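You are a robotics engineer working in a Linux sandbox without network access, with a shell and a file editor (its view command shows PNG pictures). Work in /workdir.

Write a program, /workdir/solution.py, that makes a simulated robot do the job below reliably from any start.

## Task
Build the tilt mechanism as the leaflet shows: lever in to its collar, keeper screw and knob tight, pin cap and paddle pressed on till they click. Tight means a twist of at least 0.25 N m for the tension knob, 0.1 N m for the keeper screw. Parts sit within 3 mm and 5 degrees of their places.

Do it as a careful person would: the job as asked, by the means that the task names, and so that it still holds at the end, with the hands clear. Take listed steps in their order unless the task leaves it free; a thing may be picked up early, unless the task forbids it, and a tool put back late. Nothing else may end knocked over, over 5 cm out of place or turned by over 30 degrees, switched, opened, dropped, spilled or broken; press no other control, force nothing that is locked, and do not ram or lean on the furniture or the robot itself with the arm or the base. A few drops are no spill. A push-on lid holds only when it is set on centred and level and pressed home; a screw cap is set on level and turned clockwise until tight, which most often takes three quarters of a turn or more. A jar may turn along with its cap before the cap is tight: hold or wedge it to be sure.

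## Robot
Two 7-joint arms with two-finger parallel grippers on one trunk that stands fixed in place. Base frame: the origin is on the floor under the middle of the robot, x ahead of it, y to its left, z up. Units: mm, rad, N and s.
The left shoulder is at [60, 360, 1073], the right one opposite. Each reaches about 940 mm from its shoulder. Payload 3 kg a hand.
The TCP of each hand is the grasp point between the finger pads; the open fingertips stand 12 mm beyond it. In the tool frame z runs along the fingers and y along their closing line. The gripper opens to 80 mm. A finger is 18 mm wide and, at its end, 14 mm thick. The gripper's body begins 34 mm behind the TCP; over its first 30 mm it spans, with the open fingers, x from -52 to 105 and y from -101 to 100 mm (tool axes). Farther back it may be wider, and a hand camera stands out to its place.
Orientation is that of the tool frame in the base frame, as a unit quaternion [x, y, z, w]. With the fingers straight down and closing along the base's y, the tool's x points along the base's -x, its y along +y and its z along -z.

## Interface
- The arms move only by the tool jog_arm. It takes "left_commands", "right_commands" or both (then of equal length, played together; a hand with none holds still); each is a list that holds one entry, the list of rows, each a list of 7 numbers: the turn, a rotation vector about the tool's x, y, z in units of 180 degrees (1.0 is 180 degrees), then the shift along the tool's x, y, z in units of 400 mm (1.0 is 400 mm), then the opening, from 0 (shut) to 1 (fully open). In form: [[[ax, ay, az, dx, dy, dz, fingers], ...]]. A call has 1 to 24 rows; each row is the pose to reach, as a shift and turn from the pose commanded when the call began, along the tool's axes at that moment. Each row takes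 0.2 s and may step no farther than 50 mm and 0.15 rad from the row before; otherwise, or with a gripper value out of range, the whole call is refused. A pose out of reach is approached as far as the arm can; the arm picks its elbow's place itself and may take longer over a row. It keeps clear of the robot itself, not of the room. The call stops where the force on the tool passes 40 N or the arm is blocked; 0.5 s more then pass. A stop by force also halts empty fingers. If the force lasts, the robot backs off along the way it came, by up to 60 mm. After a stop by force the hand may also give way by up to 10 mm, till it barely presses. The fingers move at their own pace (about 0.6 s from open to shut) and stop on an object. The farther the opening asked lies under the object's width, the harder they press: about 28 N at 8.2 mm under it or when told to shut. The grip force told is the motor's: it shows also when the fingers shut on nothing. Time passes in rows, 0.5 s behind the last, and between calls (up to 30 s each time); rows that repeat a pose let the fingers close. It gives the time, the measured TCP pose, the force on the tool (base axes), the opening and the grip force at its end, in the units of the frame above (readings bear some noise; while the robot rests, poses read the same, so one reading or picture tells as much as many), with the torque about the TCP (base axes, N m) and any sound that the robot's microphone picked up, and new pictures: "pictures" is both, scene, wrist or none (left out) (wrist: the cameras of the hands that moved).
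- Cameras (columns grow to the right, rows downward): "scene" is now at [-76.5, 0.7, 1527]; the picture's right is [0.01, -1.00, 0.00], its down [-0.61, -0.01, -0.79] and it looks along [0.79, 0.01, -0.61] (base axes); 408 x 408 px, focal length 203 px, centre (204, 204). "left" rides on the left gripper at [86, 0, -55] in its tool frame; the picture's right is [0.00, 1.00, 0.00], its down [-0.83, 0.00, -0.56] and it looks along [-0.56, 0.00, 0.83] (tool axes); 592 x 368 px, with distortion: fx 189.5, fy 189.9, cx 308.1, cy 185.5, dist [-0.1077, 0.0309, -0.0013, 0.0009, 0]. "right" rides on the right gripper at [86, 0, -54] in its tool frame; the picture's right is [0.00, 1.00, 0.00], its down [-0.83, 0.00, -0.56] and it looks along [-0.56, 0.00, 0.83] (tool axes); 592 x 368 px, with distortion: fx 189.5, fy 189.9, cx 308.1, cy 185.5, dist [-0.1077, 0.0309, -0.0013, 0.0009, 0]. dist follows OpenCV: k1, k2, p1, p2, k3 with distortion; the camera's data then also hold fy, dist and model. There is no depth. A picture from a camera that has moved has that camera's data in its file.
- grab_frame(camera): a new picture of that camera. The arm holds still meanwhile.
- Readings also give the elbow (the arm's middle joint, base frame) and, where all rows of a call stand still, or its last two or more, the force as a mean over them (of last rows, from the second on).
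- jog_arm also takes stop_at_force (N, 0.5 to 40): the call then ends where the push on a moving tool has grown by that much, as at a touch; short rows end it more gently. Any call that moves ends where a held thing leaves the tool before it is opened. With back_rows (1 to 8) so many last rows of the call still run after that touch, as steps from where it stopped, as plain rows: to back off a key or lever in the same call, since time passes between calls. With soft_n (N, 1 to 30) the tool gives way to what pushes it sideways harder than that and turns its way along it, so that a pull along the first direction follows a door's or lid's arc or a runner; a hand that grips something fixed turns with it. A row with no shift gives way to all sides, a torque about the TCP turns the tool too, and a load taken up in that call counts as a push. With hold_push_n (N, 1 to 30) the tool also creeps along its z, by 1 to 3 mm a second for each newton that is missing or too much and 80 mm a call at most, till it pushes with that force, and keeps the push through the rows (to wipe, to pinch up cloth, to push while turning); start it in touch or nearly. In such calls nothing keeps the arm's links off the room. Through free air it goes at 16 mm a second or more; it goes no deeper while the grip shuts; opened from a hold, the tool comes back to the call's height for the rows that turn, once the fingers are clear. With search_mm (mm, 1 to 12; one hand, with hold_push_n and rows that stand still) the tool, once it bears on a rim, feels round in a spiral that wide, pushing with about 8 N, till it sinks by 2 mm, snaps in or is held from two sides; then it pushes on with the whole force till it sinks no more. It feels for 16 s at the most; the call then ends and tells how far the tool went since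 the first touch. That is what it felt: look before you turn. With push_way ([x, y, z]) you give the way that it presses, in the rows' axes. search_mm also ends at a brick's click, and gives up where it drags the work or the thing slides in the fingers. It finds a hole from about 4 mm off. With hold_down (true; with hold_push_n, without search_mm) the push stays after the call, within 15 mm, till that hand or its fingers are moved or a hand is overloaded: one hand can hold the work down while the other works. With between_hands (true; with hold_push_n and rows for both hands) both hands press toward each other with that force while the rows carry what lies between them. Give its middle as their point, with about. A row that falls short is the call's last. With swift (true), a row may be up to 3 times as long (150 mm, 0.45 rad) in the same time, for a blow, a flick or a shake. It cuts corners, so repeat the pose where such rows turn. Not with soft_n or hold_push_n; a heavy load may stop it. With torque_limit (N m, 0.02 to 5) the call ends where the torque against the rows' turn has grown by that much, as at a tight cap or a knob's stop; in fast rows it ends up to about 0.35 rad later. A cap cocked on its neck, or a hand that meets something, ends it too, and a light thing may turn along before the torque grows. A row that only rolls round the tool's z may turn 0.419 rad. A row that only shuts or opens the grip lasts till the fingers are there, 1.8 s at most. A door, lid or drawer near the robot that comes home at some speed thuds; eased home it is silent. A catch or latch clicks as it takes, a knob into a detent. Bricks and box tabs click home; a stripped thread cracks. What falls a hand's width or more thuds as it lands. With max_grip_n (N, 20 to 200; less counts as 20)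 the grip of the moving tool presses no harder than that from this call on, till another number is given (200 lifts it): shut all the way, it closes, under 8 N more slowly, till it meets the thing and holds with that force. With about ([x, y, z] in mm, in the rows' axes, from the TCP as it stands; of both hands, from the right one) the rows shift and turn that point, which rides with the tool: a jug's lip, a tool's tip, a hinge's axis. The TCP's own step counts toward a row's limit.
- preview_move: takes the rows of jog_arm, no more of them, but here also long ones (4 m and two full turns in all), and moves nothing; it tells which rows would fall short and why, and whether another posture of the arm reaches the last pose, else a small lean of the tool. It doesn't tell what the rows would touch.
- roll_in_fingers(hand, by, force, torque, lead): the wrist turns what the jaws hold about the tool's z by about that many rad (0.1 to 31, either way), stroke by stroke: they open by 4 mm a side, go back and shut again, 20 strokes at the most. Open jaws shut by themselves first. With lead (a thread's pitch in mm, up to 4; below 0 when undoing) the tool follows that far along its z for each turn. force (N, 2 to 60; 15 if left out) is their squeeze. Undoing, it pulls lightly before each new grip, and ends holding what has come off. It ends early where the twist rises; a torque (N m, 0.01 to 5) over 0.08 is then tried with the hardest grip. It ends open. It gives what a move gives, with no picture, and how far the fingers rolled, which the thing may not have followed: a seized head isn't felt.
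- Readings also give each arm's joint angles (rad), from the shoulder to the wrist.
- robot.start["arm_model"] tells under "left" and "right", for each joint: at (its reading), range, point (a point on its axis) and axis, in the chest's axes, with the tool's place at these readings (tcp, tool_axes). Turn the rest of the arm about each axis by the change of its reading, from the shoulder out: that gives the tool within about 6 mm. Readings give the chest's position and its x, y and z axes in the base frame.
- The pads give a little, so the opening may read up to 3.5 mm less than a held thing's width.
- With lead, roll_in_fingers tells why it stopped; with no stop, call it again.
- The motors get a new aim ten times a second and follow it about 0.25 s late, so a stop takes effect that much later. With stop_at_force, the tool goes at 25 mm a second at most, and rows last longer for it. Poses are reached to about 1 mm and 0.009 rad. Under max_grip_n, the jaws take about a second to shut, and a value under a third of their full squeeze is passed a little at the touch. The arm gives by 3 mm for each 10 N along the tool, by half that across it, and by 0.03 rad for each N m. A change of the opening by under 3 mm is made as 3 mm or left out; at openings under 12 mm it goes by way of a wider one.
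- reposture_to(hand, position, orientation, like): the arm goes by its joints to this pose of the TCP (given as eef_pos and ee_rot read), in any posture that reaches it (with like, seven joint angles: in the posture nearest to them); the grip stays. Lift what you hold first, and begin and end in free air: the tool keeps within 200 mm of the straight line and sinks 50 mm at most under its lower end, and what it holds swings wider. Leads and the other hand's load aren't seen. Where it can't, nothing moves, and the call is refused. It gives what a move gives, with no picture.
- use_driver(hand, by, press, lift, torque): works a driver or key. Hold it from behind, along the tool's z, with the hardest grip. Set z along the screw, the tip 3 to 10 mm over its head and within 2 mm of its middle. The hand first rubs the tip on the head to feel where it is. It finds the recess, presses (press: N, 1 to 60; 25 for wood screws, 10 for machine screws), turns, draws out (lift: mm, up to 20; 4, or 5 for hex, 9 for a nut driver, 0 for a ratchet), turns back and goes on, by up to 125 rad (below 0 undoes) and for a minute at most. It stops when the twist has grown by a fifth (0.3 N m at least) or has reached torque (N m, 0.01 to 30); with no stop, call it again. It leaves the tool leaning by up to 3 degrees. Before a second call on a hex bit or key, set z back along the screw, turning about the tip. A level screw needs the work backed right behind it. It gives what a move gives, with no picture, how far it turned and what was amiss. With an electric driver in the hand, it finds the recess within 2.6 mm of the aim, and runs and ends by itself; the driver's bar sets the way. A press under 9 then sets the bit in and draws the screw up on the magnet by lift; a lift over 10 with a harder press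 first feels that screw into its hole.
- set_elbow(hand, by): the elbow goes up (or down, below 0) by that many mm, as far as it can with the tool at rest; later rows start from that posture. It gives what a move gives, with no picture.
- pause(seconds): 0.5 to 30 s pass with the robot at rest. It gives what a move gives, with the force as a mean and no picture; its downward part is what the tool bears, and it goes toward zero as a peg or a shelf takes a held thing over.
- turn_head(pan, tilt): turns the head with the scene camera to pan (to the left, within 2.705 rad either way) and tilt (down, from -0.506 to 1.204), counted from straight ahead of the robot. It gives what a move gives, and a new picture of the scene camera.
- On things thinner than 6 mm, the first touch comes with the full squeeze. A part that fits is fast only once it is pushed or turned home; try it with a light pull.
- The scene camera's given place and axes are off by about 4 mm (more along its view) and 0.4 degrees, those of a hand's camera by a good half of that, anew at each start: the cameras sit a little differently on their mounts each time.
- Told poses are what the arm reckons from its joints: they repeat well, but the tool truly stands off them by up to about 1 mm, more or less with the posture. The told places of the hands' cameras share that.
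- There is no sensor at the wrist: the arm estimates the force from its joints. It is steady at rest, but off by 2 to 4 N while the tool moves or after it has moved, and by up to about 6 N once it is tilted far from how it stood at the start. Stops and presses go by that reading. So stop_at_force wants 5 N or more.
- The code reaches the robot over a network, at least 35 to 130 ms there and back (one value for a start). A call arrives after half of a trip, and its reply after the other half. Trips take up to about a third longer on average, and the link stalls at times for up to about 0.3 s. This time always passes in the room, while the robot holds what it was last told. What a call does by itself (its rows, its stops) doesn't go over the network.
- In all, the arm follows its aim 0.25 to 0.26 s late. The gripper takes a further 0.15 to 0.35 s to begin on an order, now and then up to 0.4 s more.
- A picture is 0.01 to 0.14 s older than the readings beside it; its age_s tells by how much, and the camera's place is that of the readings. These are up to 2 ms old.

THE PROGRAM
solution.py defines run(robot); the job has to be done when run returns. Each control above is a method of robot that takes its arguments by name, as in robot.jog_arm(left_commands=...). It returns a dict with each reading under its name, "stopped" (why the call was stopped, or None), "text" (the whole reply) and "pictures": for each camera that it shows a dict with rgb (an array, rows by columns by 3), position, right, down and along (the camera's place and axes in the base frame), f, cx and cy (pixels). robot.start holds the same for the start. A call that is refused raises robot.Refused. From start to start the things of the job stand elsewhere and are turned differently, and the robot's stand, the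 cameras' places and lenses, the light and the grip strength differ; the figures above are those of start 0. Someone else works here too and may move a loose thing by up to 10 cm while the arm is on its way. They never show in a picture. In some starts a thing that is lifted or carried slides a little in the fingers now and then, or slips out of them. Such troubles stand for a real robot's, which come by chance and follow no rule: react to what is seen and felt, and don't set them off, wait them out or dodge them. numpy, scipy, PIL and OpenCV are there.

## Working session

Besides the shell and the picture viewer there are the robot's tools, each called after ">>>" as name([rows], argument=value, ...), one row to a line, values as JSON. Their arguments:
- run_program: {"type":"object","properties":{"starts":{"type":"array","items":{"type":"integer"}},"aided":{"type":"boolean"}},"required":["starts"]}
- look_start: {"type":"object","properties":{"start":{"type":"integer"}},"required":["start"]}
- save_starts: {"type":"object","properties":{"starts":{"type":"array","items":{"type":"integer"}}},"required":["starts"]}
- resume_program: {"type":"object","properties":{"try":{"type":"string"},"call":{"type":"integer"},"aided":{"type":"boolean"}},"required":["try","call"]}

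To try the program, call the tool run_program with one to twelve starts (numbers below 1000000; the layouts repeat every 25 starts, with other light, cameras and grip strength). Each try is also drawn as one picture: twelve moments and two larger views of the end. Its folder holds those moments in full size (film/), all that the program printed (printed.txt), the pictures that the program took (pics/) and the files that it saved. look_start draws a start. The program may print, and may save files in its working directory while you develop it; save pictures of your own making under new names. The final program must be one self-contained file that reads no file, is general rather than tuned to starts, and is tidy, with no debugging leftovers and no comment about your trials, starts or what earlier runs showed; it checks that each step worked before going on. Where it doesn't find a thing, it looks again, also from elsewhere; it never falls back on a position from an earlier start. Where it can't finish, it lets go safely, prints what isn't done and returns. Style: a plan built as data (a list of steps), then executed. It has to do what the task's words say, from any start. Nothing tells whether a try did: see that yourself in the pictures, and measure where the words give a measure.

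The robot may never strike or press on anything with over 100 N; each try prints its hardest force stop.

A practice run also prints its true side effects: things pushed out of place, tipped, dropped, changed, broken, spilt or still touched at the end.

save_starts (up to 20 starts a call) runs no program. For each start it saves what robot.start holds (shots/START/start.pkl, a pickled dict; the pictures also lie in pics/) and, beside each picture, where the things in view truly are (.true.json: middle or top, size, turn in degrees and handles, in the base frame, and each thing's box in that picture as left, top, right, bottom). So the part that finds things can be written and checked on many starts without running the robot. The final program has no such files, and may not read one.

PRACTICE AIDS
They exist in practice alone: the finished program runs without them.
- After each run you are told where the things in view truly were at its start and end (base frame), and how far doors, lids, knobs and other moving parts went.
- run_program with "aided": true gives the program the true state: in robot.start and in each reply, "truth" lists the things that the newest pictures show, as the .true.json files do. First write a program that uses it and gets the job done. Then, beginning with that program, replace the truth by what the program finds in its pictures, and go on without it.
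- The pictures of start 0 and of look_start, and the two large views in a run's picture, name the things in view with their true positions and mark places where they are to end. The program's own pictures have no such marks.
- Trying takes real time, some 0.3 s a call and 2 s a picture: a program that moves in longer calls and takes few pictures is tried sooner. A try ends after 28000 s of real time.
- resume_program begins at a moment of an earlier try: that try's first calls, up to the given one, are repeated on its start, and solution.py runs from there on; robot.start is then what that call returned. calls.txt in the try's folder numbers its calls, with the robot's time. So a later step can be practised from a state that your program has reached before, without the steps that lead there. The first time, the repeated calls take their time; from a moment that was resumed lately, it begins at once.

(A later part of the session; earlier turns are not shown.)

```bash
cd /workdir; cat src/h_steps.py
```

```text
# ---------------------------------------------------------------- the steps

DRIVER = "screwdriver"
KNOB_LEAD = 1.5
NUDGES = [np.zeros(3)] * 2 + [apply(turn(Z, degrees), (size, 0, 0)) for size, degrees in
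                              ((1, 0), (1, 180), (1, 90), (1, 270), (2, 45), (2, 225), (2, 135), (2, 315))]
# The screwdriver's pose as it passes from hand to hand, and the left hand's grips from behind.
# The two hands close crosswise, so that each one's pads true up what the other's leave free.
MEETING = frame((0, 4, 3), (620, -130, 920))
FROM_BEHIND = grips(180, 33, (0,), (90, 270))
# Where the left hand holds against the push of the right one.
BACKINGS = {"cap": SEATS["pin"] @ shift(0, 0, 91.5), "paddle": frame(Y, (LEVER_HOLE[0], 33, 36))}


def clear_ground(bench, poses):
    """Moves aside what stands where the plate is to come."""
    for name in movable(bench):
        if min(gap(SHAPES["plate"], pose, apply(bench.pose(name), SHAPES[name].cloud)) for pose in poses) < 9:
            set_aside(bench, name)


def hold_board(bench, hand):
    """Presses the board down with the shut fingers; the push lasts till the hand is moved."""
    spots = apply(bench.board, list(itertools.product((-150, -110, -70, -30), hand.side * np.arange(260, 440, 35), [17])))
    ways = [[shift(spot + up * Z) @ turn(Z, roll) @ DOWN for up in (0, 70)] for spot in spots for roll in (0, 45, -45, 90, -90)]
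    best, _ = bench.rate(hand, ways, 0, bench.cloud(hand), tight=6)
    if best is None:
        raise Trouble("there is no room to hold the board")
    bench.travel(hand, ways[best][1], 0)
    hand.feel(shift(0, 0, -8) @ ways[best][0], step=3)
    hand.rows([hand.aim] * 6, hold_push_n=20, hold_down=True)


def draw_plate(bench):
    """Hooks the shut fingers behind the nearer cheek and draws the plate toward the robot."""
    plate = bench.poses["plate"]
    toward = -np.sign(plate[0, 1]) * plate[:3, 1]
    pull = toward * np.clip(plate[0, 3] - 790, 30, 90)
    clear_ground(bench, [shift(share * pull) @ plate for share in (0.5, 1)])
    hooks = [shift(10 * toward) @ plate @ shift(-5, 0, 52) @ turn(Z, 90 * np.sign(plate[0, 1])) @ turn(Y, pitch) @ DOWN
             for pitch in (-15, -22, -29)]
    rated = [(*bench.rate(hand, [[hook, shift(0, 0, 40) @ hook] for hook in hooks], 0, bench.points()), hand) for hand in bench.hands]
    best, _, hand = min(rated, key=lambda r: r[1])
    if best is None:
        raise Trouble("the plate is out of reach")
    bench.park(hand)
    hold_board(bench, hand.other)
    bench.travel(hand, shift(0, 0, 40) @ hooks[best], 0)
    if not hand.feel(hooks[best], step=4):
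        hand.feel(shift(pull + 10 * toward + 14 * Z) @ hooks[best], force=36, step=5)
    hand.feel(shift(-6 * toward) @ hand.aim, shift(0, 0, 40) @ hand.aim, force=15, step=5)
    hand.other.line(shift(0, 0, 30) @ hand.other.aim, step=6)


def bring_plate(bench):
    work = bench.board @ WORK
    clear_ground(bench, [work])
    if "plate" not in bench.poses:
        locate(bench, "plate")
    if apart(bench.poses["plate"], work) > 6:
        if not transfer(bench, bench.hands, "plate", on_floor(bench.poses["plate"]), on_floor(work), False, movable(bench)):
            draw_plate(bench)
            withdraw(bench)
            survey(bench)  # the board may have slid along
        hand = fetch(bench, "plate", on_floor(work), bench.hands).hand
        set_down(bench, hand, on_floor(work))
    sight_plate(bench, bench.left)
    if apart(bench.poses["plate"], work) > 10:
        raise Trouble("the plate is not at the place for the work")


def bring(bench, name):
    """Fetches a part and holds it before its seat; returns the turn that it has there."""
    hand = bench.hand_for(name)
    if bench.watcher is not hand:
        sight_plate(bench, hand)
    fetch(bench, name, in_seat(bench, name), [hand])
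    return approach(bench, hand, in_seat(bench, name))


def take_aim(bench, hand):
    """Measures the load and, where enough of it shows, the plate in one picture."""
    shot = hand.look()
    shot.blockers.append((hand.other.shape(), hand.other.pose))
    if hand.held != DRIVER:
        check_load(bench, hand, shot)
    found = fit_plate(bench, bench.poses["plate"], [shot], 1.5, (4, 3, 2, 1.5))
    if found.support > 0.3 and found.count > 100:
        bench.poses["plate"] = found.pose


def insert(bench, hand, spin):
    """Slides the load into its seat by feel; where it bears on something, tries a little to the sides."""
    name, part = hand.held, PARTS[hand.held]
    take_aim(bench, hand)
    seat, way = bench.seat(name), np.array(part.way, float)
    at = lambda point: seat @ shift(point) @ spin @ hand.grip.pose
    hand.feel(at(way[0]))
    depth = way[0, 2]
    for count, nudge in enumerate(NUDGES):
        ahead = [(*way[np.abs(way[:, 2] - depth).argmin(), :2], depth), *way[way[:, 2] < depth], way[-1] - 3 * Z]
        hand.feel(*(at(point + nudge) for point in ahead), force=9 if count else 6)
        if not hand.bears(hand.grip):
            raise Trouble(f"the {name} has left the fingers")
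        depth = (inv(seat) @ bench.pose(name))[2, 3]
        if depth - way[-1, 2] <= part.home:
            bench.mounted[name] = inv(bench.poses["plate"]) @ seat @ shift(way[-1])
            return
        hand.line(shift(3 * seat[:3, 2]) @ hand.aim, step=3)
        depth += 3
    hand.feel(shift((way[0, 2] - depth) * seat[:3, 2]) @ hand.aim, force=20, step=4)
    raise Trouble(f"the {name} does not go in")


def mount(bench, name):
    hand = bench.hand_for(name)
    if name not in bench.mounted:
        insert(bench, hand, bring(bench, name))
        let_go(hand)
    check_seat(bench, hand, name)


def touch(bench, hand, spot):
    """Sets the shut fingertips against a spot whose z points out of it; returns the force read before the touch."""
    pitches = [(pitch, spin) for pitch in (-28, -40, -55, 40, 55) for spin in range(0, 360, 15)]
    tips = [turn(Z, spin) @ turn(Y, pitch) @ DOWN @ shift(9.2 * np.sign(pitch), 0, -12.4) for pitch, spin in pitches]
    ways = [[spot @ shift(0, 0, out) @ tip for out in (4, 10, 20)] for tip in tips]
    best, _ = bench.rate(hand, ways, 0, bench.cloud(hand), [abs(pitch) / 15 for pitch, _ in pitches], 0)
    if best is None:
        raise Trouble(f"the {hand.name} hand has no room to press")
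    bench.travel(hand, ways[best][-1], 0)
    hand.feel(ways[best][0], step=4)
    idle = hand.force
    if not hand.feel(spot @ shift(0, 0, -8) @ tips[best], force=5, step=1):
        raise Trouble(f"the {hand.name} hand felt nothing to press on")
    return idle


def clicked(bench):
    return any("snap" in sound or "click" in sound for hand in bench.hands for sound in hand.sounds)


def squeeze(bench, idles):
    """Presses with both hands across the plate, equally hard and harder step by step, till it clicks; then eases off."""
    left, right = bench.hands
    ways, starts = [-hand.side * bench.poses["plate"][:3, 1] for hand in bench.hands], [hand.aim for hand in bench.hands]
    for force in (8, 14, 20, 25, 29, 33, 36, 42, 50):
        goals = [shift(way * np.clip((force + (hand.force - idle) @ way) / 2.4, 0, 6)) @ hand.aim
                 for hand, way, idle in zip(bench.hands, ways, idles)]
        reply = left.rows([blend(left.aim, goals[0], 0.5), goals[0]], partner=[blend(right.aim, goals[1], 0.5), goals[1]])
        if clicked(bench) or reply["stopped"]:
            break
    eased = [[blend(hand.aim, shift(-12 * way) @ start, share) for share in np.linspace(0, 1, 9)[1:]]
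             for hand, way, start in zip(bench.hands, ways, starts)]
    left.rows(eased[0], partner=eased[1])


def press_on(bench, name):
    """The right hand pushes a part on till it clicks, while the left one holds against it."""
    left, right = bench.hands
    if name == "paddle" and name not in bench.mounted:
        bench.mounted["lever"] = check_seat(bench, right, "lever")
    spin = None if name in bench.mounted else bring(bench, name)
    if spin is not None:
        left.sounds, right.sounds = [], []
    if not clicked(bench):
        idle = touch(bench, left, bench.poses["plate"] @ BACKINGS[name])
        if spin is not None:
            insert(bench, right, spin)
            let_go(right)
        if not clicked(bench):
            squeeze(bench, (idle, touch(bench, right, bench.pose(name) @ shift(0, 0, SHAPES[name].size[2] + 2))))
        left.feel(shift(15 * bench.poses["plate"][:3, 1]) @ left.aim, force=15, step=5)
    check_seat(bench, right, name)
    if not clicked(bench):
        raise Trouble(f"the {name} has not clicked")


def screw_on_knob(bench):
    """Sets the knob on the stud and turns it till it is down and tight."""
    hand = bench.left
    if "knob" in bench.mounted:
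        grip, place = PARTS["knob"].grips[0], on_floor(bench.pose("knob"))
        cost, pose = access(bench, hand, "knob", grip, place, bench.cloud(hand, "knob"))
        if cost == np.inf:
            raise Trouble("there is no room to turn the knob")
        bench.travel(hand, shift(0, 0, 50) @ pose @ grip.pose, grip.width + 12)
        hand.feel(pose @ grip.pose, step=4)
    else:
        insert(bench, hand, bring(bench, "knob"))
        grip, hand.held, hand.grip = hand.grip, None, None
    to_go, tight = (bench.mounted["knob"] - SEATS["knob"])[2, 3], False
    for _ in range(8):
        reply = hand.work("roll_in_fingers", by=20, force=30, torque=0.4, lead=KNOB_LEAD)
        to_go, tight = to_go - reply["fingers rolled"] * KNOB_LEAD / (2 * np.pi), "twist" in (reply["stopped"] or "")
        if reply["stopped"] or to_go < -5:
            break
    if tight and to_go > 3.5:  # it has jammed on the way down
        hand.work("roll_in_fingers", by=-3, force=30, torque=1, lead=-KNOB_LEAD)
    bench.mounted["knob"] = SEATS["knob"] @ shift(0, 0, 0 if tight and to_go < 3.5 else np.clip(to_go, 5, 10))
    hand.asked = 0
    hand.fingers(grip.width + 10)
    hand.feel(shift(0, 0, 45) @ hand.aim, force=12, step=5)
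    if not (tight and to_go < 3.5):
        raise Trouble("the knob is not down and tight")
    check_seat(bench, hand, "knob")


def hand_over(bench, giver, choices):
    """Passes the screwdriver to the other hand, which takes it in one of the given grips."""
    taker = giver.other
    bench.park(taker)
    bench.travel(giver, MEETING @ giver.grip.pose)
    shots = [giver.look()]
    check_load(bench, giver, shots[0])
    ways = [[bench.pose(DRIVER) @ grip.pose @ shift(0, 0, -out) for out in (0, 25, 55)] for grip in choices]
    best, _ = bench.rate(taker, ways, 46, bench.cloud(taker), [grip.cost for grip in choices])
    if best is None:
        raise Trouble("there is no room to pass the screwdriver")
    bench.travel(taker, ways[best][-1], 46)
    shots.append(taker.look())
    shots[1].blockers.append((giver.shape(), giver.pose))
    pose = fit(SHAPES[DRIVER], bench.pose(DRIVER), shots, (1.5, 1.5, 1.5, 1, 1, 1)).pose
    if not taker.feel(pose @ choices[best].pose, force=8, step=5):
        taker.fingers(0)
    if not taker.bears(choices[best]):
        taker.fingers(46)
        taker.feel(ways[best][-1], force=15, step=5)
        raise Trouble(f"the {taker.name} hand did not get hold of the screwdriver")
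    taker.held, taker.move, taker.grip = DRIVER, replace(giver.move, grip=choices[best]), choices[best]
    giver.grip = replace(giver.grip, width=38)
    let_go(giver)
    giver.line(giver.aim @ shift(0, 0, -50), step=15)
    bench.park(giver)


def sight_tip(bench, hand):
    """Measures where the screwdriver's tip is: how far out by a touch on the bare board, and how far aside by sight."""
    spots = apply(bench.board, list(itertools.product(range(-110, 1, 10), range(100, 390, 10), [0])))
    spot = spots[cKDTree(bench.points(DRIVER)[:, :2]).query(spots[:, :2])[0].argmax()]
    approach(bench, hand, Place(shift(spot), np.outer((20, 25), Z), 0))
    touched, length = hand.feel(shift(0, 0, -70) @ hand.aim, force=5), hand.pose[2, 3] - BOARD
    hand.line(shift(0, 0, 45) @ hand.aim, step=10)
    tip = find_tip(hand.look(), length) if touched else None
    if tip is None:
        raise Trouble("the tip of the screwdriver is not to be seen")
    hand.grip = replace(hand.grip, pose=shift(-hand.move.grip.pose[:3, 3]) @ hand.move.grip.pose @ swing(tip, Z) @ shift(-tip))


def pick_driver(bench):
    locate(bench, DRIVER)
    pose = bench.poses[DRIVER]
    if bench.driver_home is None:
        bench.driver_home = pose
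    move = transfer(bench, [bench.right], DRIVER, on_floor(pose), on_floor(pose), False)
    if move:
        return pick(bench, move)
    fetch(bench, DRIVER, on_floor(bench.driver_home), [bench.right])


def take_driver(bench):
    """Ends with the screwdriver held from behind by the left hand."""
    if bench.left.held != DRIVER:
        if bench.right.held != DRIVER:
            pick_driver(bench)
        hand_over(bench, bench.right, FROM_BEHIND)
    sight_tip(bench, bench.left)


def drive_screw(bench):
    """Turns the keeper screw in till it is down and tight."""
    take_driver(bench)
    hand = bench.left
    head = lambda: bench.pose("screw") @ shift(0, 0, SHAPES["screw"].size[2])
    approach(bench, hand, Place(head(), np.outer((6, 25), Z), 0))
    hand.line(about(hand.aim, bench.pose(DRIVER)[:3, 3], swing(hand.aim[:3, 2], -Z)))
    for height in (10, 5):
        take_aim(bench, hand)
        if hand.feel(shift((head() - bench.pose(DRIVER))[:3, 3] + height * Z) @ hand.aim, step=3):
            hand.line(shift(0, 0, 5) @ hand.aim, step=3)
    for _ in range(6):
        stopped = hand.work("use_driver", by=60, press=10, lift=4, torque=0.3)["stopped"]
        if stopped:
            break
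    hand.feel(shift(0, 0, -10) @ hand.aim, force=5, step=1)
    proud = (inv(bench.seat("screw")) @ bench.pose(DRIVER))[2, 3] - SHAPES["screw"].size[2]
    hand.feel(shift(0, 0, 30) @ hand.aim, force=15, step=4)
    bench.mounted["screw"] = SEATS["screw"] @ shift(0, 0, np.clip(proud + 1, 0, 7.5))
    if "twist" not in (stopped or "") or abs(proud + 1) > 3:
        raise Trouble(f"the keeper screw is not down and tight ({stopped})")
    bench.mounted["screw"] = SEATS["screw"]


def return_driver(bench):
    home = bench.driver_home
    if bench.left.held == DRIVER:
        hand_over(bench, bench.left, PARTS[DRIVER].grips)
    if bench.right.held != DRIVER:
        pick_driver(bench)
    set_down(bench, bench.right, on_floor(home))
    locate(bench, DRIVER)
    if apart(bench.poses[DRIVER] @ turn(Z, -heading(inv(home) @ bench.poses[DRIVER])), home) > 20:
        raise Trouble("the screwdriver is not back in its place")


def withdraw(bench):
    for hand in bench.hands:
        bench.park(hand)


# ---------------------------------------------------------------- the plan

PLAN = [
    ("find the parts", survey),
    ("bring the plate within reach of both hands", bring_plate),
    ("calibrate the hand cameras on the plate", calibrate_cameras),
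    ("set the rubber stop on its peg", mount, "stop"),
    ("lower the housing between the cheeks", mount, "housing"),
    ("push the pivot pin through", mount, "pin"),
    ("press the pin cap on", press_on, "cap"),
    ("set the spring over the stud", mount, "spring"),
    ("set the sleeve over the spring", mount, "sleeve"),
    ("lay the washer on the spring", mount, "washer"),
    ("screw the tension knob on tight", screw_on_knob),
    ("push the lever in to its collar", mount, "lever"),
    ("set the keeper over the lever", mount, "keeper"),
    ("set the keeper screw in its hole", mount, "screw"),
    ("tighten the keeper screw", drive_screw),
    ("put the screwdriver back", return_driver),
    ("press the paddle on", press_on, "paddle"),
    ("stand the gas lift in the socket", mount, "gas lift"),
    ("take the hands away", withdraw),
]
TRIES = 5


def recover(bench):
    """After a trouble: notes what the hands have lost, and sets down what they still hold, except the screwdriver."""
    bench.watcher = None
    for hand in bench.hands:
        name = hand.held
        if name and not hand.bears(hand.grip):
            bench.poses[name] = grounded(name, bench.pose(name), BOARD)
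            hand.held = hand.grip = None
        elif name == "plate":
            set_down(bench, hand, on_floor(bench.board @ WORK))
        elif name and name != DRIVER:
            cloud, poses = bench.cloud(hand), itertools.chain([hand.move.source], (pose for _, pose in free_places(bench, name)))
            place = next((p for p in map(on_floor, poses) if access(bench, hand, name, hand.move.grip, p, cloud)[0] < np.inf), None)
            if place is None:
                raise Trouble(f"there is no place to set the {name} down")
            set_down(bench, hand, place)


def carry_out(bench, action, *arguments):
    """Does one step, recovering and trying again after a trouble; tells whether it is done."""
    for attempt in range(TRIES):
        try:
            if attempt:
                recover(bench)
            action(bench, *arguments)
            return True
        except Trouble as trouble:
            print(f"  trouble: {trouble}")
    return False


def run(robot):
    bench = Bench(robot)
    for index, (title, *step) in enumerate(PLAN):
        print(title)
        if not carry_out(bench, *step):
            if "board" in bench.poses:
                carry_out(bench, recover)
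                if any(hand.held == DRIVER for hand in bench.hands):
                    carry_out(bench, return_driver)
                carry_out(bench, withdraw)
            print("Not done: " + "; ".join(title for title, *_ in PLAN[index:]))
            return
    print("The tilt mechanism is built.")
```

```bash
cd /workdir; cat src/d_hand.py src/e_bench.py
```

```text
# ---------------------------------------------------------------- arms

class Arm:
    """The kinematics of one arm, for many postures at once."""

    def __init__(self, model, chest):
        self.at, self.limits = np.array(model["at"]), np.array(model["range"])
        self.limits[3, 0] = max(self.limits[3, 0], 0.5)
        self.axes, self.points = unit(model["axis"]) @ chest[:3, :3].T, apply(chest, model["point"])
        self.tool = chest @ rigid(np.transpose(model["tool_axes"]), model["tcp"])
        self.cross = np.array([np.cross(np.eye(3), axis) for axis in self.axes])

    def forward(self, joints):
        """The tool's poses, and the joints' axes and points."""
        n = len(joints)
        rotation, origin = np.tile(np.eye(3), (n, 1, 1)), np.zeros((n, 3))
        axes, points = np.zeros((n, 7, 3)), np.zeros((n, 7, 3))
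        for j, k in enumerate(self.cross):
            t = (joints[:, j] - self.at[j])[:, None, None]
            axes[:, j], points[:, j] = rotation @ self.axes[j], rotation @ self.points[j] + origin
            rotation = rotation @ (np.eye(3) + np.sin(t) * k + (1 - np.cos(t)) * (k @ k))
            origin = points[:, j] - rotation @ self.points[j]
        poses = np.tile(np.eye(4), (n, 1, 1))
        poses[:, :3, :3], poses[:, :3, 3] = rotation, origin
        return poses @ self.tool, axes, points

    def solve(self, goals, seeds, rounds=30):
        """Joint angles for the goals, found from the seeds, and whether each goal is reached."""
        joints = np.array(np.broadcast_to(seeds, (len(goals), 7)), float)
        low, high = self.limits[:, 0] + 0.04, self.limits[:, 1] - 0.04
        for _ in range(rounds):
            poses, axes, points = self.forward(joints)
            error = np.c_[(goals[:, :3, 3] - poses[:, :3, 3]) / 300,
                          np.radians(rotvec(goals[:, :3, :3] @ poses[:, :3, :3].transpose(0, 2, 1)))]
            if norm(error).max() < 1e-3:
                break
            jacobian = np.concatenate([np.cross(axes, poses[:, None, :3, 3] - points) / 300, axes], 2).transpose(0, 2, 1)
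            ease = np.tile([1, 1, 0.35, 1, 1, 1, 1], (len(goals), 1))
            for _ in range(2):
                eased = (jacobian * ease[:, None]).transpose(0, 2, 1)
                step = (eased @ np.linalg.solve(jacobian @ eased + 1e-3 * np.eye(6), error[..., None]))[..., 0]
                ease = ease * ~(((joints <= low) & (step < 0)) | ((joints >= high) & (step > 0)))
            step *= np.minimum(1, 0.4 / np.maximum(np.abs(step).max(1), 1e-9))[:, None]
            joints = np.clip(joints + step, low, high)
        return joints, norm(error) < 4e-3

    def links(self, joints):
        """Points along the forearm and the wrist of each posture; the arm is about 60 mm thick around them."""
        points = self.forward(joints)[2]
        return np.stack([points[:, 3] + share * (points[:, 4] - points[:, 3]) for share in np.linspace(0.2, 1, 7)], 1)

    def awkward(self, joints):
        room = np.minimum(joints - self.limits[:, 0], self.limits[:, 1] - joints)
        cost = (np.maximum(1 - room / 0.45, 0) ** 2).sum(1) * 4 + np.maximum(np.abs(joints[:, 2]) - 0.3, 0) * 2
        return cost + 0.1 * np.abs(joints[:, 6]) + 0.2 * np.abs(joints[:, 4]) + 0.4 * np.maximum(1.4 - joints[:, 3], 0)

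    def strain(self, goals):
        """For each goal how awkward its easiest posture is (infinite if there is none), and that posture."""
        goals = np.array(goals)
        seeds = [(0.2, 0.4, 0.1, 1.6, 0, 1.1, roll) for roll in (0.4, -2.2)]
        joints, reached = self.solve(np.concatenate([goals] * len(seeds)), np.repeat(seeds, len(goals), 0))
        cost = np.where(reached, self.awkward(joints), np.inf).reshape(len(seeds), -1)
        return cost.min(0), joints.reshape(len(seeds), -1, 7)[cost.argmin(0), np.arange(len(goals))]


class Hand:
    """One arm's gripper and camera, and the plain motions."""

    shapes = {}

    def __init__(self, robot, name):
        self.robot, self.name, self.side = robot, name, 1 if name == "left" else -1
        chest = rigid(np.transpose(robot.start["chest axes"]), robot.start["chest position"])
        self.arm = Arm(robot.start["arm_model"][name], chest)
        self.mount, self.wood = np.zeros(6), np.array([185.0, 157, 117])
        self.other = None
        self.held = self.move = self.grip = None  # the part in the fingers, the move planned for it, and the grip as measured
        self.sounds, self.barred = [], []  # barred: poses that the hand failed to get to
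        self.read(robot.start)
        self.aim, self.asked = self.pose, min(self.opening, 80)  # what the robot was last told
        self.doubt = np.zeros(2)  # the variance of the aim's place and turn, in units of that of one reading
        self.lens = inv(self.pose) @ camera_pose(robot.start["pictures"][name])

    def read(self, reply):
        self.pose = rigid(Rotation.from_quat(reply[self.name + "_ee_rot"]).as_matrix(), reply[self.name + "_eef_pos"])
        self.opening, self.joints = reply[self.name + "_opening"], np.array(reply[self.name + "_joint angles"])
        self.force, self.moment = np.array(reply[self.name + "_force"]), np.array(reply[self.name + "_moment"])

    def call(self, control, **arguments):
        try:
            reply = getattr(self.robot, control)(**arguments)
        except self.robot.Refused as refusal:
            raise Trouble(f"the robot refused a call: {refusal}") from refusal
        self.read(reply)
        self.other.read(reply)
        self.sounds += [line for line in reply["text"].splitlines() if line.startswith("heard")]
        return reply

    def work(self, control, **arguments):
        """Calls one of the controls that move the hand by themselves."""
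        reply = self.call(control, hand=self.name, **arguments)
        self.aim, self.doubt = self.pose, np.ones(2)
        return reply

    def shape(self, opening=None):
        key = int(round(self.opening if opening is None else opening))
        if key not in self.shapes:
            self.shapes[key] = gripper_shape(key)
            self.shapes[key].front = copy.copy(self.shapes[key])
            self.shapes[key].front.solids = self.shapes[key].solids[:5]
        return self.shapes[key]

    def look(self):
        picture = self.robot.grab_frame(camera=self.name)["pictures"][self.name]
        self.pose = camera_pose(picture) @ inv(self.lens)
        return Shot(picture, self)

    def rows(self, poses, openings=None, partner=None, **options):
        """Runs through the poses, one a row, till they are done or a call is stopped. partner: the other hand's."""
        jobs = [(self, poses, openings or [self.asked] * len(poses))]
        jobs += [(self.other, partner, [self.other.asked] * len(poses))] if partner else []
        for first in range(0, len(poses), 24):
            commands, last = {}, min(first + 24, len(poses)) - 1
            for hand, goals, widths in jobs:
                steps = [inv(hand.aim) @ goal for goal in goals[first:last + 1]]
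                rows = [[*(rotvec(step) / 180), *(step[:3, 3] / 400), np.clip(width / 80, 0, 1)]
                        for step, width in zip(steps, widths[first:])]
                commands[hand.name + "_commands"] = [np.array(rows).tolist()]
            reply = self.call("jog_arm", **commands, **options)
            row = re.search(r"row (\d+)", reply["stopped"] or "")
            for hand, goals, widths in jobs:
                hand.asked = widths[last]
                hand.track([hand.aim, *goals[first:last + 1]][:int(row[1]) + 1 if row else None], reply["stopped"])
            if reply["stopped"] or self.short_of(poses[last]):
                break
        return reply

    def track(self, poses, stopped):
        """Rows count from the commanded pose, which is not told: reckons it from the rows run and the readings."""
        a, b = poses[-2:]
        way, moved = b[:3, 3] - a[:3, 3], apart(poses[0], b)
        self.aim = blend(a, b, np.clip((self.pose - a)[:3, 3] @ way / (way @ way + 0.01), -3, 1)) if stopped else b
        self.doubt += (bool(stopped) + self.doubt[1] * (moved / 100) ** 2 + 0.02, 0.002)
        if self.short_of(self.aim) or norm(rotvec(inv(self.aim) @ self.pose)) > 1.5 + 3 * norm(self.moment):
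            self.aim, self.doubt = self.pose, np.ones(2)
        elif moved > 2 and norm(self.force) < 4.5:
            gain = self.doubt / (self.doubt + 1)
            place = blend(self.aim, self.pose, gain[0])[:3, 3]
            self.aim, self.doubt = blend(self.aim, self.pose, gain[1]), self.doubt * (1 - gain)
            self.aim[:3, 3] = place

    def route(self, goals, step=40, degrees=7.5, start=None):
        """Rows along straight lines through the goals."""
        poses, last = [], self.aim if start is None else start
        for goal in goals:
            n = max(norm(goal[:3, 3] - last[:3, 3]) / step, norm(rotvec(inv(last) @ goal)) / degrees) - 1e-6
            poses += [blend(last, goal, share) for share in np.linspace(0, 1, int(np.ceil(n)) + 1)[1:]]
            last = goal
        return poses

    def sweep(self, start, goal, joints):
        """Rows along a straight line, the wrist rolling the way that its joints allow; the last joints, or None."""
        leaning = swing(start[:3, 2], goal[:3, 2])
        lean, roll = rotvec(leaning), heading(inv(leaning @ start) @ goal)
        rolls = np.array([roll, roll - 360 * np.sign(roll)])

        def between(roll, share):
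            pose = turn(lean, norm(lean) * share) @ start @ turn(Z, roll * share)
            pose[:3, 3] = start[:3, 3] + share * (goal[:3, 3] - start[:3, 3])
            return pose

        cost, misses = np.abs(rolls) / 360, np.zeros(2)
        for share in np.linspace(0, 1, 9):
            joints, reached = self.arm.solve(np.array([between(r, share) for r in rolls]), joints, 14)
            cost, misses = cost + self.arm.awkward(joints) * (1 if share == 1 else 0.3), misses + ~reached
        best = (cost + 20 * misses).argmin()
        n = int(max(norm(goal[:3, 3] - start[:3, 3]) / 30, (norm(lean) + abs(rolls[best])) / 8)) + 1
        return [between(rolls[best], share) for share in np.linspace(0, 1, n + 1)[1:]], None if misses[best] else joints[best]

    def line(self, *goals, step=40, rest=0, **options):
        return self.rows(self.route(goals, step) + [goals[-1]] * rest or [goals[-1]], **options)

    def miss(self, goal):
        return apart(self.pose, goal)

    def short_of(self, goal):
        """Whether the tool is farther from the goal than the arm's give explains."""
        return self.miss(goal) > 5 + 0.5 * norm(self.force)

    def feel(self, *goals, force=6, step=2):
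        """Goes slowly through the goals; tells whether a touch or a loss stopped it."""
        return bool(self.line(*goals, step=step, stop_at_force=force)["stopped"])

    def fingers(self, opening):
        if abs(min(opening, 80) - self.asked) > 0.5:
            self.rows([self.aim] * 3, [min(opening, 80)] * 3)

    def bears(self, grip):
        """Whether the opening is that of the grip."""
        return max(grip.width - grip.doubt - 4.5, 0.8) < self.opening < grip.width + 3


# ---------------------------------------------------------------- the bench: where things are, and the ways between them

class Bench:
    """What is known of the table, and motions that keep clear of it."""

    def __init__(self, robot):
        self.hands = self.left, self.right = Hand(robot, "left"), Hand(robot, "right")
        self.left.other, self.right.other = self.right, self.left
        self.poses = {}  # the board and the loose things
        self.mounted = {}  # the parts on the plate, in its frame
        self.missing = {}  # where parts that are being looked for were last; the hands still keep clear of there
        self.rivals = {}  # other places at which the survey saw something like a part
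        self.watcher = None  # the hand that last measured the plate
        self.driver_home = None

    @property
    def board(self):
        return self.poses["board"]

    def hand_for(self, name):
        return getattr(self, PARTS[name].hand)

    def pose(self, name):
        for hand in self.hands:
            if hand.held == name:
                return hand.pose @ inv(hand.grip.pose)
        return self.poses["plate"] @ self.mounted[name] if name in self.mounted else self.poses[name]

    def middle(self, name):
        return apply(self.pose(name), SHAPES[name].middle)

    def seat(self, name):
        if name == "paddle":
            return self.pose("lever") @ inv(SEATS["lever"]) @ SEATS[name]
        return self.poses["plate"] @ SEATS[name]

    def things(self, *but):
        names = [*self.poses, *self.mounted, *(hand.held for hand in self.hands if hand.held)]
        return [(SHAPES[name], self.pose(name)) for name in names if name not in but]

    def points(self, *but):
        ghosts = [(SHAPES[name], pose) for name, pose in self.missing.items()]
        return np.vstack([apply(pose, shape.cloud) for shape, pose in self.things(*but) + ghosts])

    def cloud(self, hand, *but):
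        """Points on everything that the hand must not meet."""
        other = hand.other
        arm = other.arm.links(other.joints[None])[0][:, None] + 75 * unit(np.indices((3, 3, 3)).reshape(3, -1).T - 1)
        return np.vstack([self.points(hand.held, *but), apply(other.pose, other.shape().cloud), arm.reshape(-1, 3)])

    def headroom(self, shape, pose):
        corners = apply(pose, shape.corners)
        return (corners[:, 2] - floor(self.board, corners, 1.5)).min()

    def room(self, hand, tool, cloud):
        """The room around a hand and its load."""
        bodies = [(hand.shape(), tool)] + ([(SHAPES[hand.held], tool @ inv(hand.grip.pose))] if hand.held else [])
        return min(min(gap(*body, cloud), self.headroom(*body)) for body in bodies)

    def rate(self, hand, ways, opening, cloud, costs=0, tight=1.0):
        """The index and the cost of the best of several ways, each a list of poses of the tool."""
        shape, best, least = hand.shape(min(opening, 80)), None, np.inf
        costs = np.zeros(len(ways)) + costs
        open_ways = [i for i, way in enumerate(ways) if all(self.headroom(shape, tool) > 0.3 for tool in way)]
        if not open_ways:
            return best, least
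        strain, joints = hand.arm.strain([ways[i][end] for end in (0, -1) for i in open_ways])
        costs = costs[open_ways] + strain.reshape(2, -1).max(0)
        costs += [3 * sum(apart(tool, pose) < 10 for pose in hand.barred for tool in ways[i]) for i in open_ways]
        links = hand.arm.links(joints[:len(open_ways)])
        for k in np.argsort(costs):
            if costs[k] - 0.3 >= least:
                break
            over = links[k][links[k][:, 0] > 460]
            if (over[:, 2] < BOARD + 75).any() or norm(cloud[::3, None] - links[k][-3:]).min() < 75:
                continue
            gaps = []
            for tool in ways[open_ways[k]]:
                gaps.append(gap(shape, tool, cloud))
                if gaps[-1] < tight:
                    break
            cost = costs[k] + 4 / (min(gaps) + 1) - 0.01 * np.mean(gaps) if min(gaps) >= tight else np.inf
            if cost < least:
                best, least = open_ways[k], cost
        return best, least

    def path(self, hand, start, goal, joints, cloud):
        """Rows that rise as far as is needed to pass over things, and the last joints; None if there is no way."""
        ends = [(pose[:3, 3], self.room(hand, pose, cloud) - 1.5) for pose in (start, goal)]
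        wanted = lambda pose: min(20, *(room + 0.1 * norm(pose[:3, 3] - end) for end, room in ends))
        needed = lambda pose: min(6, *(room + 0.03 * norm(pose[:3, 3] - end) - 1 for end, room in ends))
        raised = lambda pose, z: shift(0, 0, max(z - pose[2, 3], 0)) @ pose
        least = min(start[2, 3], goal[2, 3])
        if not hand.held and norm(goal[:2, 3] - start[:2, 3]) > 60:
            least = max(least, OVERHEAD + 15)
        best, most = None, -np.inf
        for back, z in itertools.product((0, 60), least + np.arange(0, 330, 22)):
            away, near = start @ shift(0, 0, -back), goal @ shift(0, 0, -back)
            across, last = hand.sweep(raised(away, z), raised(near, z), joints)
            if last is None:
                continue
            poses = hand.route([away, raised(away, z)], 20, start=start) + across + hand.route([near, goal], 20, start=across[-1])
            spare = np.inf
            for pose in poses:
                room = self.room(hand, pose, cloud)
                spare = min(spare, room - wanted(pose)) if room >= needed(pose) else -np.inf
                if spare <= most + 1:
                    break
            else:
                best, most = (poses, last), spare
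            if most >= -1:
                break
        return best

    def follow(self, hand, poses, cloud):
        """Runs through rows: quickly in the open, and slowly and by feel where they near something."""
        low = lambda pose: apply(pose, hand.shape().corners)[:, 2].min() < OVERHEAD
        rooms = [self.room(hand, pose, cloud) for pose in [hand.aim, *poses]]
        close = [min(before, after) < 18 or (low(b) and b[2, 3] < a[2, 3] - 1)
                 for before, after, a, b in zip(rooms, rooms[1:], [hand.aim, *poses], poses)]
        for careful, run in itertools.groupby(zip(close, poses), key=lambda pair: pair[0]):
            rows = [pose for _, pose in run]
            reply = hand.rows(rows, **({"stop_at_force": min(11 + 0.7 * norm(hand.force), 26)} if careful else {}))
            if reply["stopped"] or hand.short_of(rows[-1]):
                hand.barred.append(poses[-1])
                raise Trouble(f"the {hand.name} hand did not get through: {reply['stopped'] or 'out of reach'}")

    def journey(self, hand, goal, cloud):
        """The rows to the goal, if need be by way of a step aside or of an easy posture."""
        direct = self.path(hand, hand.aim, goal, hand.joints, cloud)
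        if direct:
            return direct[0]
        easy = [shift(620, self.board[1, 3] + 260 * hand.side, 1000) @ turn(Z, roll) @ DOWN for roll in (0, 90, -90)]
        for via in [shift(step) @ hand.aim for step in (-100 * X, 100 * Z)] + easy:
            first = self.path(hand, hand.aim, via, hand.joints, cloud)
            second = first and self.path(hand, via, goal, first[1], cloud)
            if second:
                return first[0] + second[0]
        hand.barred.append(goal)
        raise Trouble(f"the {hand.name} hand has no free way")

    def travel(self, hand, goal, opening=None):
        """Goes to the goal and ends there with the given opening."""
        opening, cloud = hand.asked if opening is None else opening, self.cloud(hand)
        hand.fingers(min(hand.asked, opening))
        self.follow(hand, self.journey(hand, goal, cloud), cloud)
        hand.fingers(opening)

    def park(self, hand):
        if not hand.held and hand.miss(parked(hand)) > 20:
            self.travel(hand, parked(hand))


OVERHEAD = BOARD + 86  # no loose thing reaches above this


def parked(hand):
    return shift(470, 420 * hand.side, 1040) @ DOWN


def gap(shape, pose, cloud):
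    """The room between a shape and the cloud, up to 40 mm."""
    near = apply(inv(pose), cloud)
    near = near[((near > shape.corners.min(0) - 40) & (near < shape.corners.max(0) + 40)).all(1)]
    return min(shape.distance(near).min(), 40) if len(near) else 40
```

```bash
cd /workdir; cat src/f_sight.py src/g_moves.py
```

```text
# ---------------------------------------------------------------- looking

def view(bench, hand, points, distance, earlier=(), *unhidden, steep=False):
    """A picture of the points from a free side on which little hides them, and on which no earlier one was taken."""
    bench.park(hand.other)
    target, points = (points.min(0) + points.max(0)) / 2, points[::len(points) // 40 + 1]
    blockers = [(shape, inv(pose)) for shape, pose in bench.things(*unhidden)]
    tools, costs = [], []
    for azimuth, tilt, farther in itertools.product(range(-120, 121, 20), (0, -11, -22, 12), (1, 1.17, 1.35)):
        tool = turn(Z, azimuth) @ turn(Y, tilt) @ DOWN
        camera = tool @ hand.lens
        eye = target - unit(camera[:3, 2] - 0.45 * steep * camera[:3, 1]) * distance * farther
        hidden = np.any([shape.hides(apply(back, points), apply(back, eye), 0) for shape, back in blockers], 0)
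        repeats = sum(ramp(angle(camera[:3, 2], shot.camera[:3, 2]), 35, 15) for shot in earlier)
        tools.append(shift(eye - camera[:3, 3]) @ tool)
        costs.append(8 * hidden.mean() + 5 * repeats + abs(tilt) / 30 + 3 * (farther - 1) + apart(tools[-1], hand.aim) / 200)
    best, _ = bench.rate(hand, [[tool] for tool in tools], 80, bench.cloud(hand), costs, 15)
    if best is None:
        raise Trouble(f"the {hand.name} hand has no place to look from")
    bench.travel(hand, tools[best], 80)
    return hand.look()


def views(bench, hand, name, pose, count, earlier=()):
    """Pictures of a part from several sides; the loose screw shows best from close above."""
    shots, steep = list(earlier), name == "screw" and name not in bench.mounted
    distance = 105 if steep else 125 + 0.45 * SHAPES[name].size.max()
    for _ in range(count):
        shots.append(view(bench, hand, apply(pose, SHAPES[name].cloud), distance, shots, name, steep=steep))
    return shots


def looker(bench, name, point):
    """The hand to look at a point with: the part's own, unless the point lies well on the other side."""
    hand = bench.hand_for(name)
    return hand if (point[1] - bench.board[1, 3]) * hand.side > -120 else hand.other


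def levelled(bench, name, pose):
    """The pose set flat on the board or the table, if it is nearly so."""
    axis, middle = pose[:3, 2], apply(pose, SHAPES[name].middle)
    for slope, _ in PARTS[name].rests:
        level = unit(axis * (1, 1, 0) + 1e-6 * X) * np.cos(np.radians(slope)) + Z * np.sin(np.radians(slope))
        flat = about(pose, middle, swing(axis, level))
        for height in (BOARD, TABLE):
            if angle(axis, level) < 6 and abs(grounded(name, flat, height) - flat)[2, 3] < 2.5:
                return grounded(name, flat, height)
    return pose


def confirm(bench, name, pose):
    """Looks closely at where a loose part is thought to be, and notes its pose if it is there."""
    middle = apply(pose, SHAPES[name].middle)
    shots = views(bench, looker(bench, name, middle), name, pose, 3 if name == "screw" else 2)
    evidence = Evidence(shots, bench.board, bench.things(name))
    fits = [evidence.examine(name, pose)]
    if fits[0].support < 0.4:
        fits += evidence.search(name, middle, 20 + 0.6 * SHAPES[name].size.max())
    found = max(fits, key=lambda f: f.support)
    if found.support > 0.21:
        bench.poses[name] = levelled(bench, name, found.pose)
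        bench.missing.pop(name, None)
        bench.rivals.pop(name, None)
    return name in bench.poses


def locate(bench, name):
    """Makes sure where a loose part lies: looks where it was last seen, then around there, then all over the table."""
    if name in bench.poses:
        bench.missing[name] = bench.poses.pop(name)
    last = bench.missing.get(name)
    if last is not None and any(confirm(bench, name, pose) for pose in [last, *bench.rivals.get(name, ())]):
        return
    start = apply(bench.board, (0, 400 * bench.hand_for(name).side, 0)) if last is None else apply(last, SHAPES[name].middle)
    centres = sorted(apply(bench.board, list(itertools.product((-120, 70), range(-450, 451, 180), [0]))), key=lambda c: norm(c - start))
    patch = np.array(list(itertools.product((-60, 0, 60), (-60, 0, 60), [5])))
    for centre in [start * (1, 1, 0) + BOARD * Z] + centres:
        shots = []
        for _ in range(2):
            shots.append(view(bench, looker(bench, name, centre), centre + patch, 200, shots))
        fits = Evidence(shots, bench.board, bench.things()).search(name, centre, 120 + SHAPES[name].size.max() / 2)
        for found in distinct(name, fits)[:2]:
            if found.support > 0.2 and confirm(bench, name, found.pose):
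                return
    raise Trouble(f"the {name} is not to be found")


def distinct(name, fits):
    """The fits that are not at the place of a better one."""
    middles = [apply(found.pose, SHAPES[name].middle) for found in fits]
    return [found for i, found in enumerate(fits) if all(norm(middles[i] - other) > 20 for other in middles[:i])]


def fit_plate(bench, pose, shots, slack, reaches):
    """Fits the plate, with what is on it, near the pose."""
    blockers = bench.things("plate", *bench.mounted) + [(SHAPES[name], pose @ seat) for name, seat in bench.mounted.items()]
    found = fit(SHAPES["plate"], pose, shots, (slack, slack, 1, 0, 0, slack / 2), reaches, blockers, pose)
    found.pose = grounded("plate", found.pose, BOARD)
    return found


def sight_plate(bench, hand, shots=()):
    """Measures the plate anew; if it is not where it was, looks for it around there."""
    plate = bench.poses["plate"]
    shots = list(shots) or views(bench, hand, "plate", plate, 1)
    found = fit_plate(bench, plate, shots, 2, (4, 3, 2, 1.5))
    if found.support < 0.3:
        shots = views(bench, hand, "plate", plate, 2, shots)
        evidence = Evidence(shots, bench.board, bench.things("plate", *bench.mounted))
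        poses = [plate] + [found.pose for found in evidence.search("plate", plate[:3, 3], 260)]
        found = max((fit_plate(bench, pose, shots, 6, (8, 6, 4, 3, 2, 1.5)) for pose in poses), key=lambda f: f.support)
        if found.support < 0.22:
            raise Trouble("the plate is not to be found")
    bench.poses["plate"], bench.watcher = found.pose, hand


def check_load(bench, hand, shot):
    """Measures how the part lies in the fingers."""
    name = hand.held
    slack = (1, 0.3, 1.5, 0.3, 0.3, 0.1) if name == "screwdriver" else (1, 0.1, 0.5, 0.2, 3 if name == "screw" else 0.4, 0.2)
    found = fit(SHAPES[name], bench.pose(name), [shot], slack, (6, 4, 3, 2, 1.5) if name == "screwdriver" else (4, 3, 2, 1.5),
                bench.things(name), hand.pose)
    hand.grip = replace(hand.grip, pose=inv(found.pose) @ hand.pose)


def check_seat(bench, hand, name):
    """Looks whether a part is where it was put on the plate, and returns its pose there; if not, it counts as loose."""
    shots = []
    for _ in range(3):
        shots = views(bench, hand, name, bench.pose(name), 1, shots)
        sight_plate(bench, hand, shots)
        put = bench.pose(name)
        found = fit(SHAPES[name], put, shots, (2, 2, 2, 2, 2, 2), (5, 4, 3, 2, 1.5), bench.things(name))
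        off = norm(apply(found.pose, SHAPES[name].middle) - bench.middle(name))
        if found.support > 0.15 and off < 3.5 and angle(found.pose[:3, 2], put[:3, 2]) < 9:
            return inv(bench.poses["plate"]) @ found.pose
    del bench.mounted[name]
    bench.poses[name] = found.pose
    raise Trouble(f"the {name} is not in its seat")


def survey(bench):
    """Looks over the table with both hands, and finds the board and the parts."""
    shots = []
    for hand, places in ((bench.left, ((630, 170), (740, 200), (750, 440), (630, 460))),
                         (bench.right, ((630, -70), (740, -100), (750, -340), (630, -360)))):
        hand.fingers(80)
        own = [hand.look()]
        for x, y in places:
            hand.line(shift(x, y, 925) @ turn(Y, 12 * (x > 700)) @ DOWN)
            own.append(hand.look())
        hand.line(parked(hand))
        find_pads(hand, own[:3])
        calibrate(hand, own)
        shots += own
    board = find_board(shots)
    if board.support < 0.15:
        raise Trouble("the parts board is not to be found")
    bench.poses = {"board": board.pose, "surroundings": board.pose}
    ground = apply(board.pose, list(itertools.product(range(-160, 161, 10), range(-430, 431, 10), [0])))
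    for hand in bench.hands:
        colours = [shot.sample(shot.smooth, shot.project(ground[shot.sees(ground)])) for shot in shots if shot.hand is hand]
        hand.wood = np.median(np.vstack(colours), 0)
    for least, name in itertools.product((0.33, 0.15), PARTS):
        if name not in bench.poses:
            found, *others = distinct(name, Evidence(shots, bench.board, bench.things()).search(name, bench.board[:3, 3], 999))
            if found.support > least:
                bench.poses[name] = levelled(bench, name, found.pose)
                bench.rivals[name] = [other.pose for other in others[:3] if other.support > 0.75 * found.support]


def calibrate_cameras(bench):
    for hand in bench.hands[::-1]:
        shots = views(bench, hand, "plate", bench.poses["plate"], 4)
        sight_plate(bench, hand, shots)
        bench.poses["plate"] = grounded("plate", calibrate(hand, shots, bench.poses["plate"]), BOARD)


# ---------------------------------------------------------------- choosing grips, picking up and setting down

@dataclass
class Place:
    """Where a part is taken or let go."""
    pose: np.ndarray
    shifts: np.ndarray  # from that pose to where the part comes from, in the base frame
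    play: float  # how much wider than the part the fingers stand
    rated: dict = field(default_factory=dict)


@dataclass
class Move:
    cost: float
    hand: Hand
    name: str
    grip: Grip
    source: np.ndarray  # the part's pose, turned as the grip wants it
    target: Place


def on_floor(pose):
    return Place(pose, np.outer((0, 20, 50), Z), 12)


def in_seat(bench, name):
    seat, way = bench.seat(name), np.array(PARTS[name].way, float)
    return Place(seat, np.linspace(way[-1], way[0], 3) @ seat[:3, :3].T, 8)


def slid(tool, step):
    """The tool moved by as much of the step as lets the open fingers slide past what is between them."""
    return shift(step - tool[:3, 1] * (tool[:3, 1] @ step)) @ tool


def access(bench, hand, name, grip, place, cloud):
    """The cost of having a part in the grip at the place, and its pose there with the best of its turns."""
    if (hand, grip) not in place.rated:
        poses = [place.pose @ spin for spin in PARTS[name].turns]
        ways = [[slid(pose @ grip.pose, step) for step in place.shifts] for pose in poses]
        ways = [[way[0], way[0] @ shift(0, 0, -40), *way[1:]] for way in ways]
        best, cost = bench.rate(hand, ways, grip.width + place.play, cloud)
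        place.rated[hand, grip] = cost, None if best is None else poses[best]
    return place.rated[hand, grip]


def transfer(bench, hands, name, source, target, rough, gone=()):
    """The cheapest move of a part from one place to another if the things named in gone were away, or None."""
    loose = bench.points(name, "plate", "board", *bench.mounted, *gone)
    if min(gap(SHAPES[name], shift(step) @ target.pose, loose) for step in target.shifts) < 2 and source.pose is not target.pose:
        return None
    cloud, best = bench.points(name, *gone), None
    for grip, hand in itertools.product(sorted(PARTS[name].grips, key=lambda g: g.cost), hands):
        if (best and best.cost < grip.cost + 1.5) or (grip.rough and not rough):
            continue
        cost = grip.cost
        for place in sorted((source, target), key=lambda p: -len(p.rated)):
            cost += access(bench, hand, name, grip, place, cloud)[0] if cost < np.inf else 0
        if cost < (best.cost if best else np.inf):
            best = Move(cost, hand, name, grip, source.rated[hand, grip][1], target)
    return best


def free_places(bench, name):
    """Poses in which a part can stand free and away from the work; roomy, near ones on its hand's side come first."""
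    shape, rest = SHAPES[name], resting(name, *PARTS[name].rests[0])
    spots = apply(bench.board, list(itertools.product(range(-150, 61, 10), range(-550, 551, 10), [0])))
    spots[:, 2] = floor(bench.board, spots)
    cloud, radius = bench.points(name), np.ptp(apply(rest, shape.corners), axis=0)[:2].min() / 2
    room = np.minimum(cKDTree(cloud[:, :2]).query(spots[:, :2])[0], np.abs(beyond(bench.board, spots)) + 15) - radius
    across = np.maximum(-bench.hand_for(name).side * spots[:, 1] + spots[:, 0] - 760, 0)
    merit = np.minimum(room, 70) - 0.08 * norm(spots - bench.middle(name)) - 0.5 * across
    merit[(room < 24) | (norm(spots - (bench.board @ WORK)[:3, 3]) < 190 + radius)] = -np.inf
    for _ in range(6):
        if merit.max() == -np.inf:
            return
        spot = spots[merit.argmax()]
        merit[norm(spots - spot) < 60] = -np.inf
        for yaw in range(0, 360, 30):
            pose = shift(spot) @ turn(Z, yaw) @ rest
            if gap(shape, pose, cloud) > 15 and np.ptp(floor(bench.board, apply(pose, shape.corners), -4)) == 0:
                yield yaw, pose


def stopover(bench, name, onward=None, gone=()):
    """A move of a part to a free place, from which its own hand gets it to the onward place; or None."""
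    part, own, source = PARTS[name], bench.hand_for(name), on_floor(bench.poses[name])
    cloud, moves = bench.points(name, *gone), []
    for place, hands, rough in [(source, bench.hands, True)] + [(onward, [own], False)] * bool(onward):
        if all(access(bench, hand, name, grip, place, cloud)[0] == np.inf
               for hand in hands for grip in part.grips if rough or not grip.rough):
            return None
    for tip, (yaw, pose) in itertools.product((0, 32, 45), free_places(bench, name)):
        if (moves and tip) or len(moves) > 5 or (yaw and not tip and part.spin < 180 and part.rests[0] == UPRIGHT):
            continue
        tipped = about(pose, apply(pose, SHAPES[name].middle), turn(pose[:3, 1], tip))
        target = on_floor(grounded(name, tipped, lowest(name, pose) + 0.22 * tip))
        move = transfer(bench, [own, own.other], name, source, target, True, gone)
        second = move and transfer(bench, [own], name, on_floor(pose), onward or on_floor(pose), False, gone)
        if second:
            moves.append(replace(move, cost=move.cost + second.cost))
    return min(moves, key=lambda move: move.cost, default=None)


def pick(bench, move):
    """Looks once more from right above, takes the part and lifts it."""
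    hand, name, grip = move.hand, move.name, move.grip
    bench.park(hand.other)
    bench.travel(hand, slid(move.source @ grip.pose, 50 * Z), grip.width + 12)
    found = Evidence([hand.look()], bench.board, bench.things(name)).refit(name, move.source)
    if found.support < 0.1:
        raise Trouble(f"the {name} is no longer where it was")
    bench.poses[name], tool = found.pose, found.pose @ grip.pose
    hand.feel(slid(tool, 40 * Z), slid(tool, 8 * Z), step=5)
    hand.feel(tool)
    arrived = norm(hand.pose[:3, 3] - tool[:3, 3]) < 2.5
    if arrived:
        hand.fingers(PARTS[name].squeeze)
    if not (arrived and hand.bears(grip)):
        hand.barred.append(tool)
        hand.fingers(grip.width + 12)
        hand.feel(slid(hand.aim, 50 * Z), force=12, step=5)
        raise Trouble(f"the {hand.name} hand did not get hold of the {name}")
    x, _, z = (inv(tool) @ hand.pose)[:3, 3]
    hand.held, hand.move, hand.grip = name, replace(move, source=found.pose), replace(grip, pose=grip.pose @ shift(x, 0, z))
    del bench.poses[name]
    hand.line(shift(0, 0, 25) @ hand.aim, step=6)
    if not hand.bears(grip):
        raise Trouble(f"the {name} did not stay in the {hand.name} hand")


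def approach(bench, hand, place):
    """Carries the load to where its way into the place begins; returns the turn that it has there."""
    cost, pose = access(bench, hand, hand.held, hand.move.grip, replace(place, rated={}), bench.cloud(hand))
    if cost == np.inf:
        raise Trouble(f"there is no room to place the {hand.held}")
    bench.travel(hand, shift(place.shifts[-1]) @ pose @ hand.grip.pose)
    return inv(place.pose) @ pose


def let_go(hand):
    hand.fingers(hand.grip.width + 8)
    hand.held = hand.grip = None
    hand.feel(hand.aim @ shift(0, 0, -45), force=12, step=5)


def set_down(bench, hand, place):
    name = hand.held
    spin = approach(bench, hand, replace(place, shifts=place.shifts[:2]))
    check_load(bench, hand, hand.look())
    hand.feel(shift(0, 0, -4) @ place.pose @ spin @ hand.grip.pose, force=10 if name == "plate" else 5)
    bench.poses[name] = levelled(bench, name, grounded(name, bench.pose(name), lowest(name, place.pose)))
    let_go(hand)


def movable(bench, *but):
    return [name for name in ("stop", "housing", "cap", "spring", "sleeve", "knob", "keeper", "screw", "paddle")
            if name in bench.poses and name not in but]


def next_move(bench, name, target, hands, gone=()):
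    """The move that takes a part to the target, else one that brings it to a better place first; or None."""
    pose = bench.poses[name]
    direct = target and transfer(bench, hands, name, on_floor(pose), replace(target, rated={}), False, gone)
    leans = PARTS[name].rests[0] == UPRIGHT and 6 < angle(pose[:3, 2], Z) < 45
    if direct and not leans:
        return direct
    return stopover(bench, name, target and replace(target, rated={}), gone) or direct


def fetch(bench, name, target=None, hands=(), waiting=()):
    """Takes a part in a grip that suits the target or, without one, some free place; returns the move.

    Where no grip does, the part or its neighbours are moved first.
    """
    for _ in range(6):
        locate(bench, name)
        move = next_move(bench, name, target, hands)
        if move:
            pick(bench, move)
            if not target or move.target.pose is target.pose:
                return move
            set_down(bench, move.hand, move.target)
            continue
        ends = [bench.middle(name)] + ([target.pose[:3, 3]] if target else [])
        others = sorted(movable(bench, name, *waiting), key=lambda other: norm(bench.middle(other) - ends).min())[:4]
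        blocker = next((other for i, other in enumerate(others) if next_move(bench, name, target, hands, others[:i + 1])), None)
        if not blocker:
            break
        set_aside(bench, blocker, (name, *waiting))
    raise Trouble(f"there is no way to take the {name}")


def set_aside(bench, name, waiting=()):
    move = fetch(bench, name, waiting=waiting)
    set_down(bench, move.hand, move.target)
```

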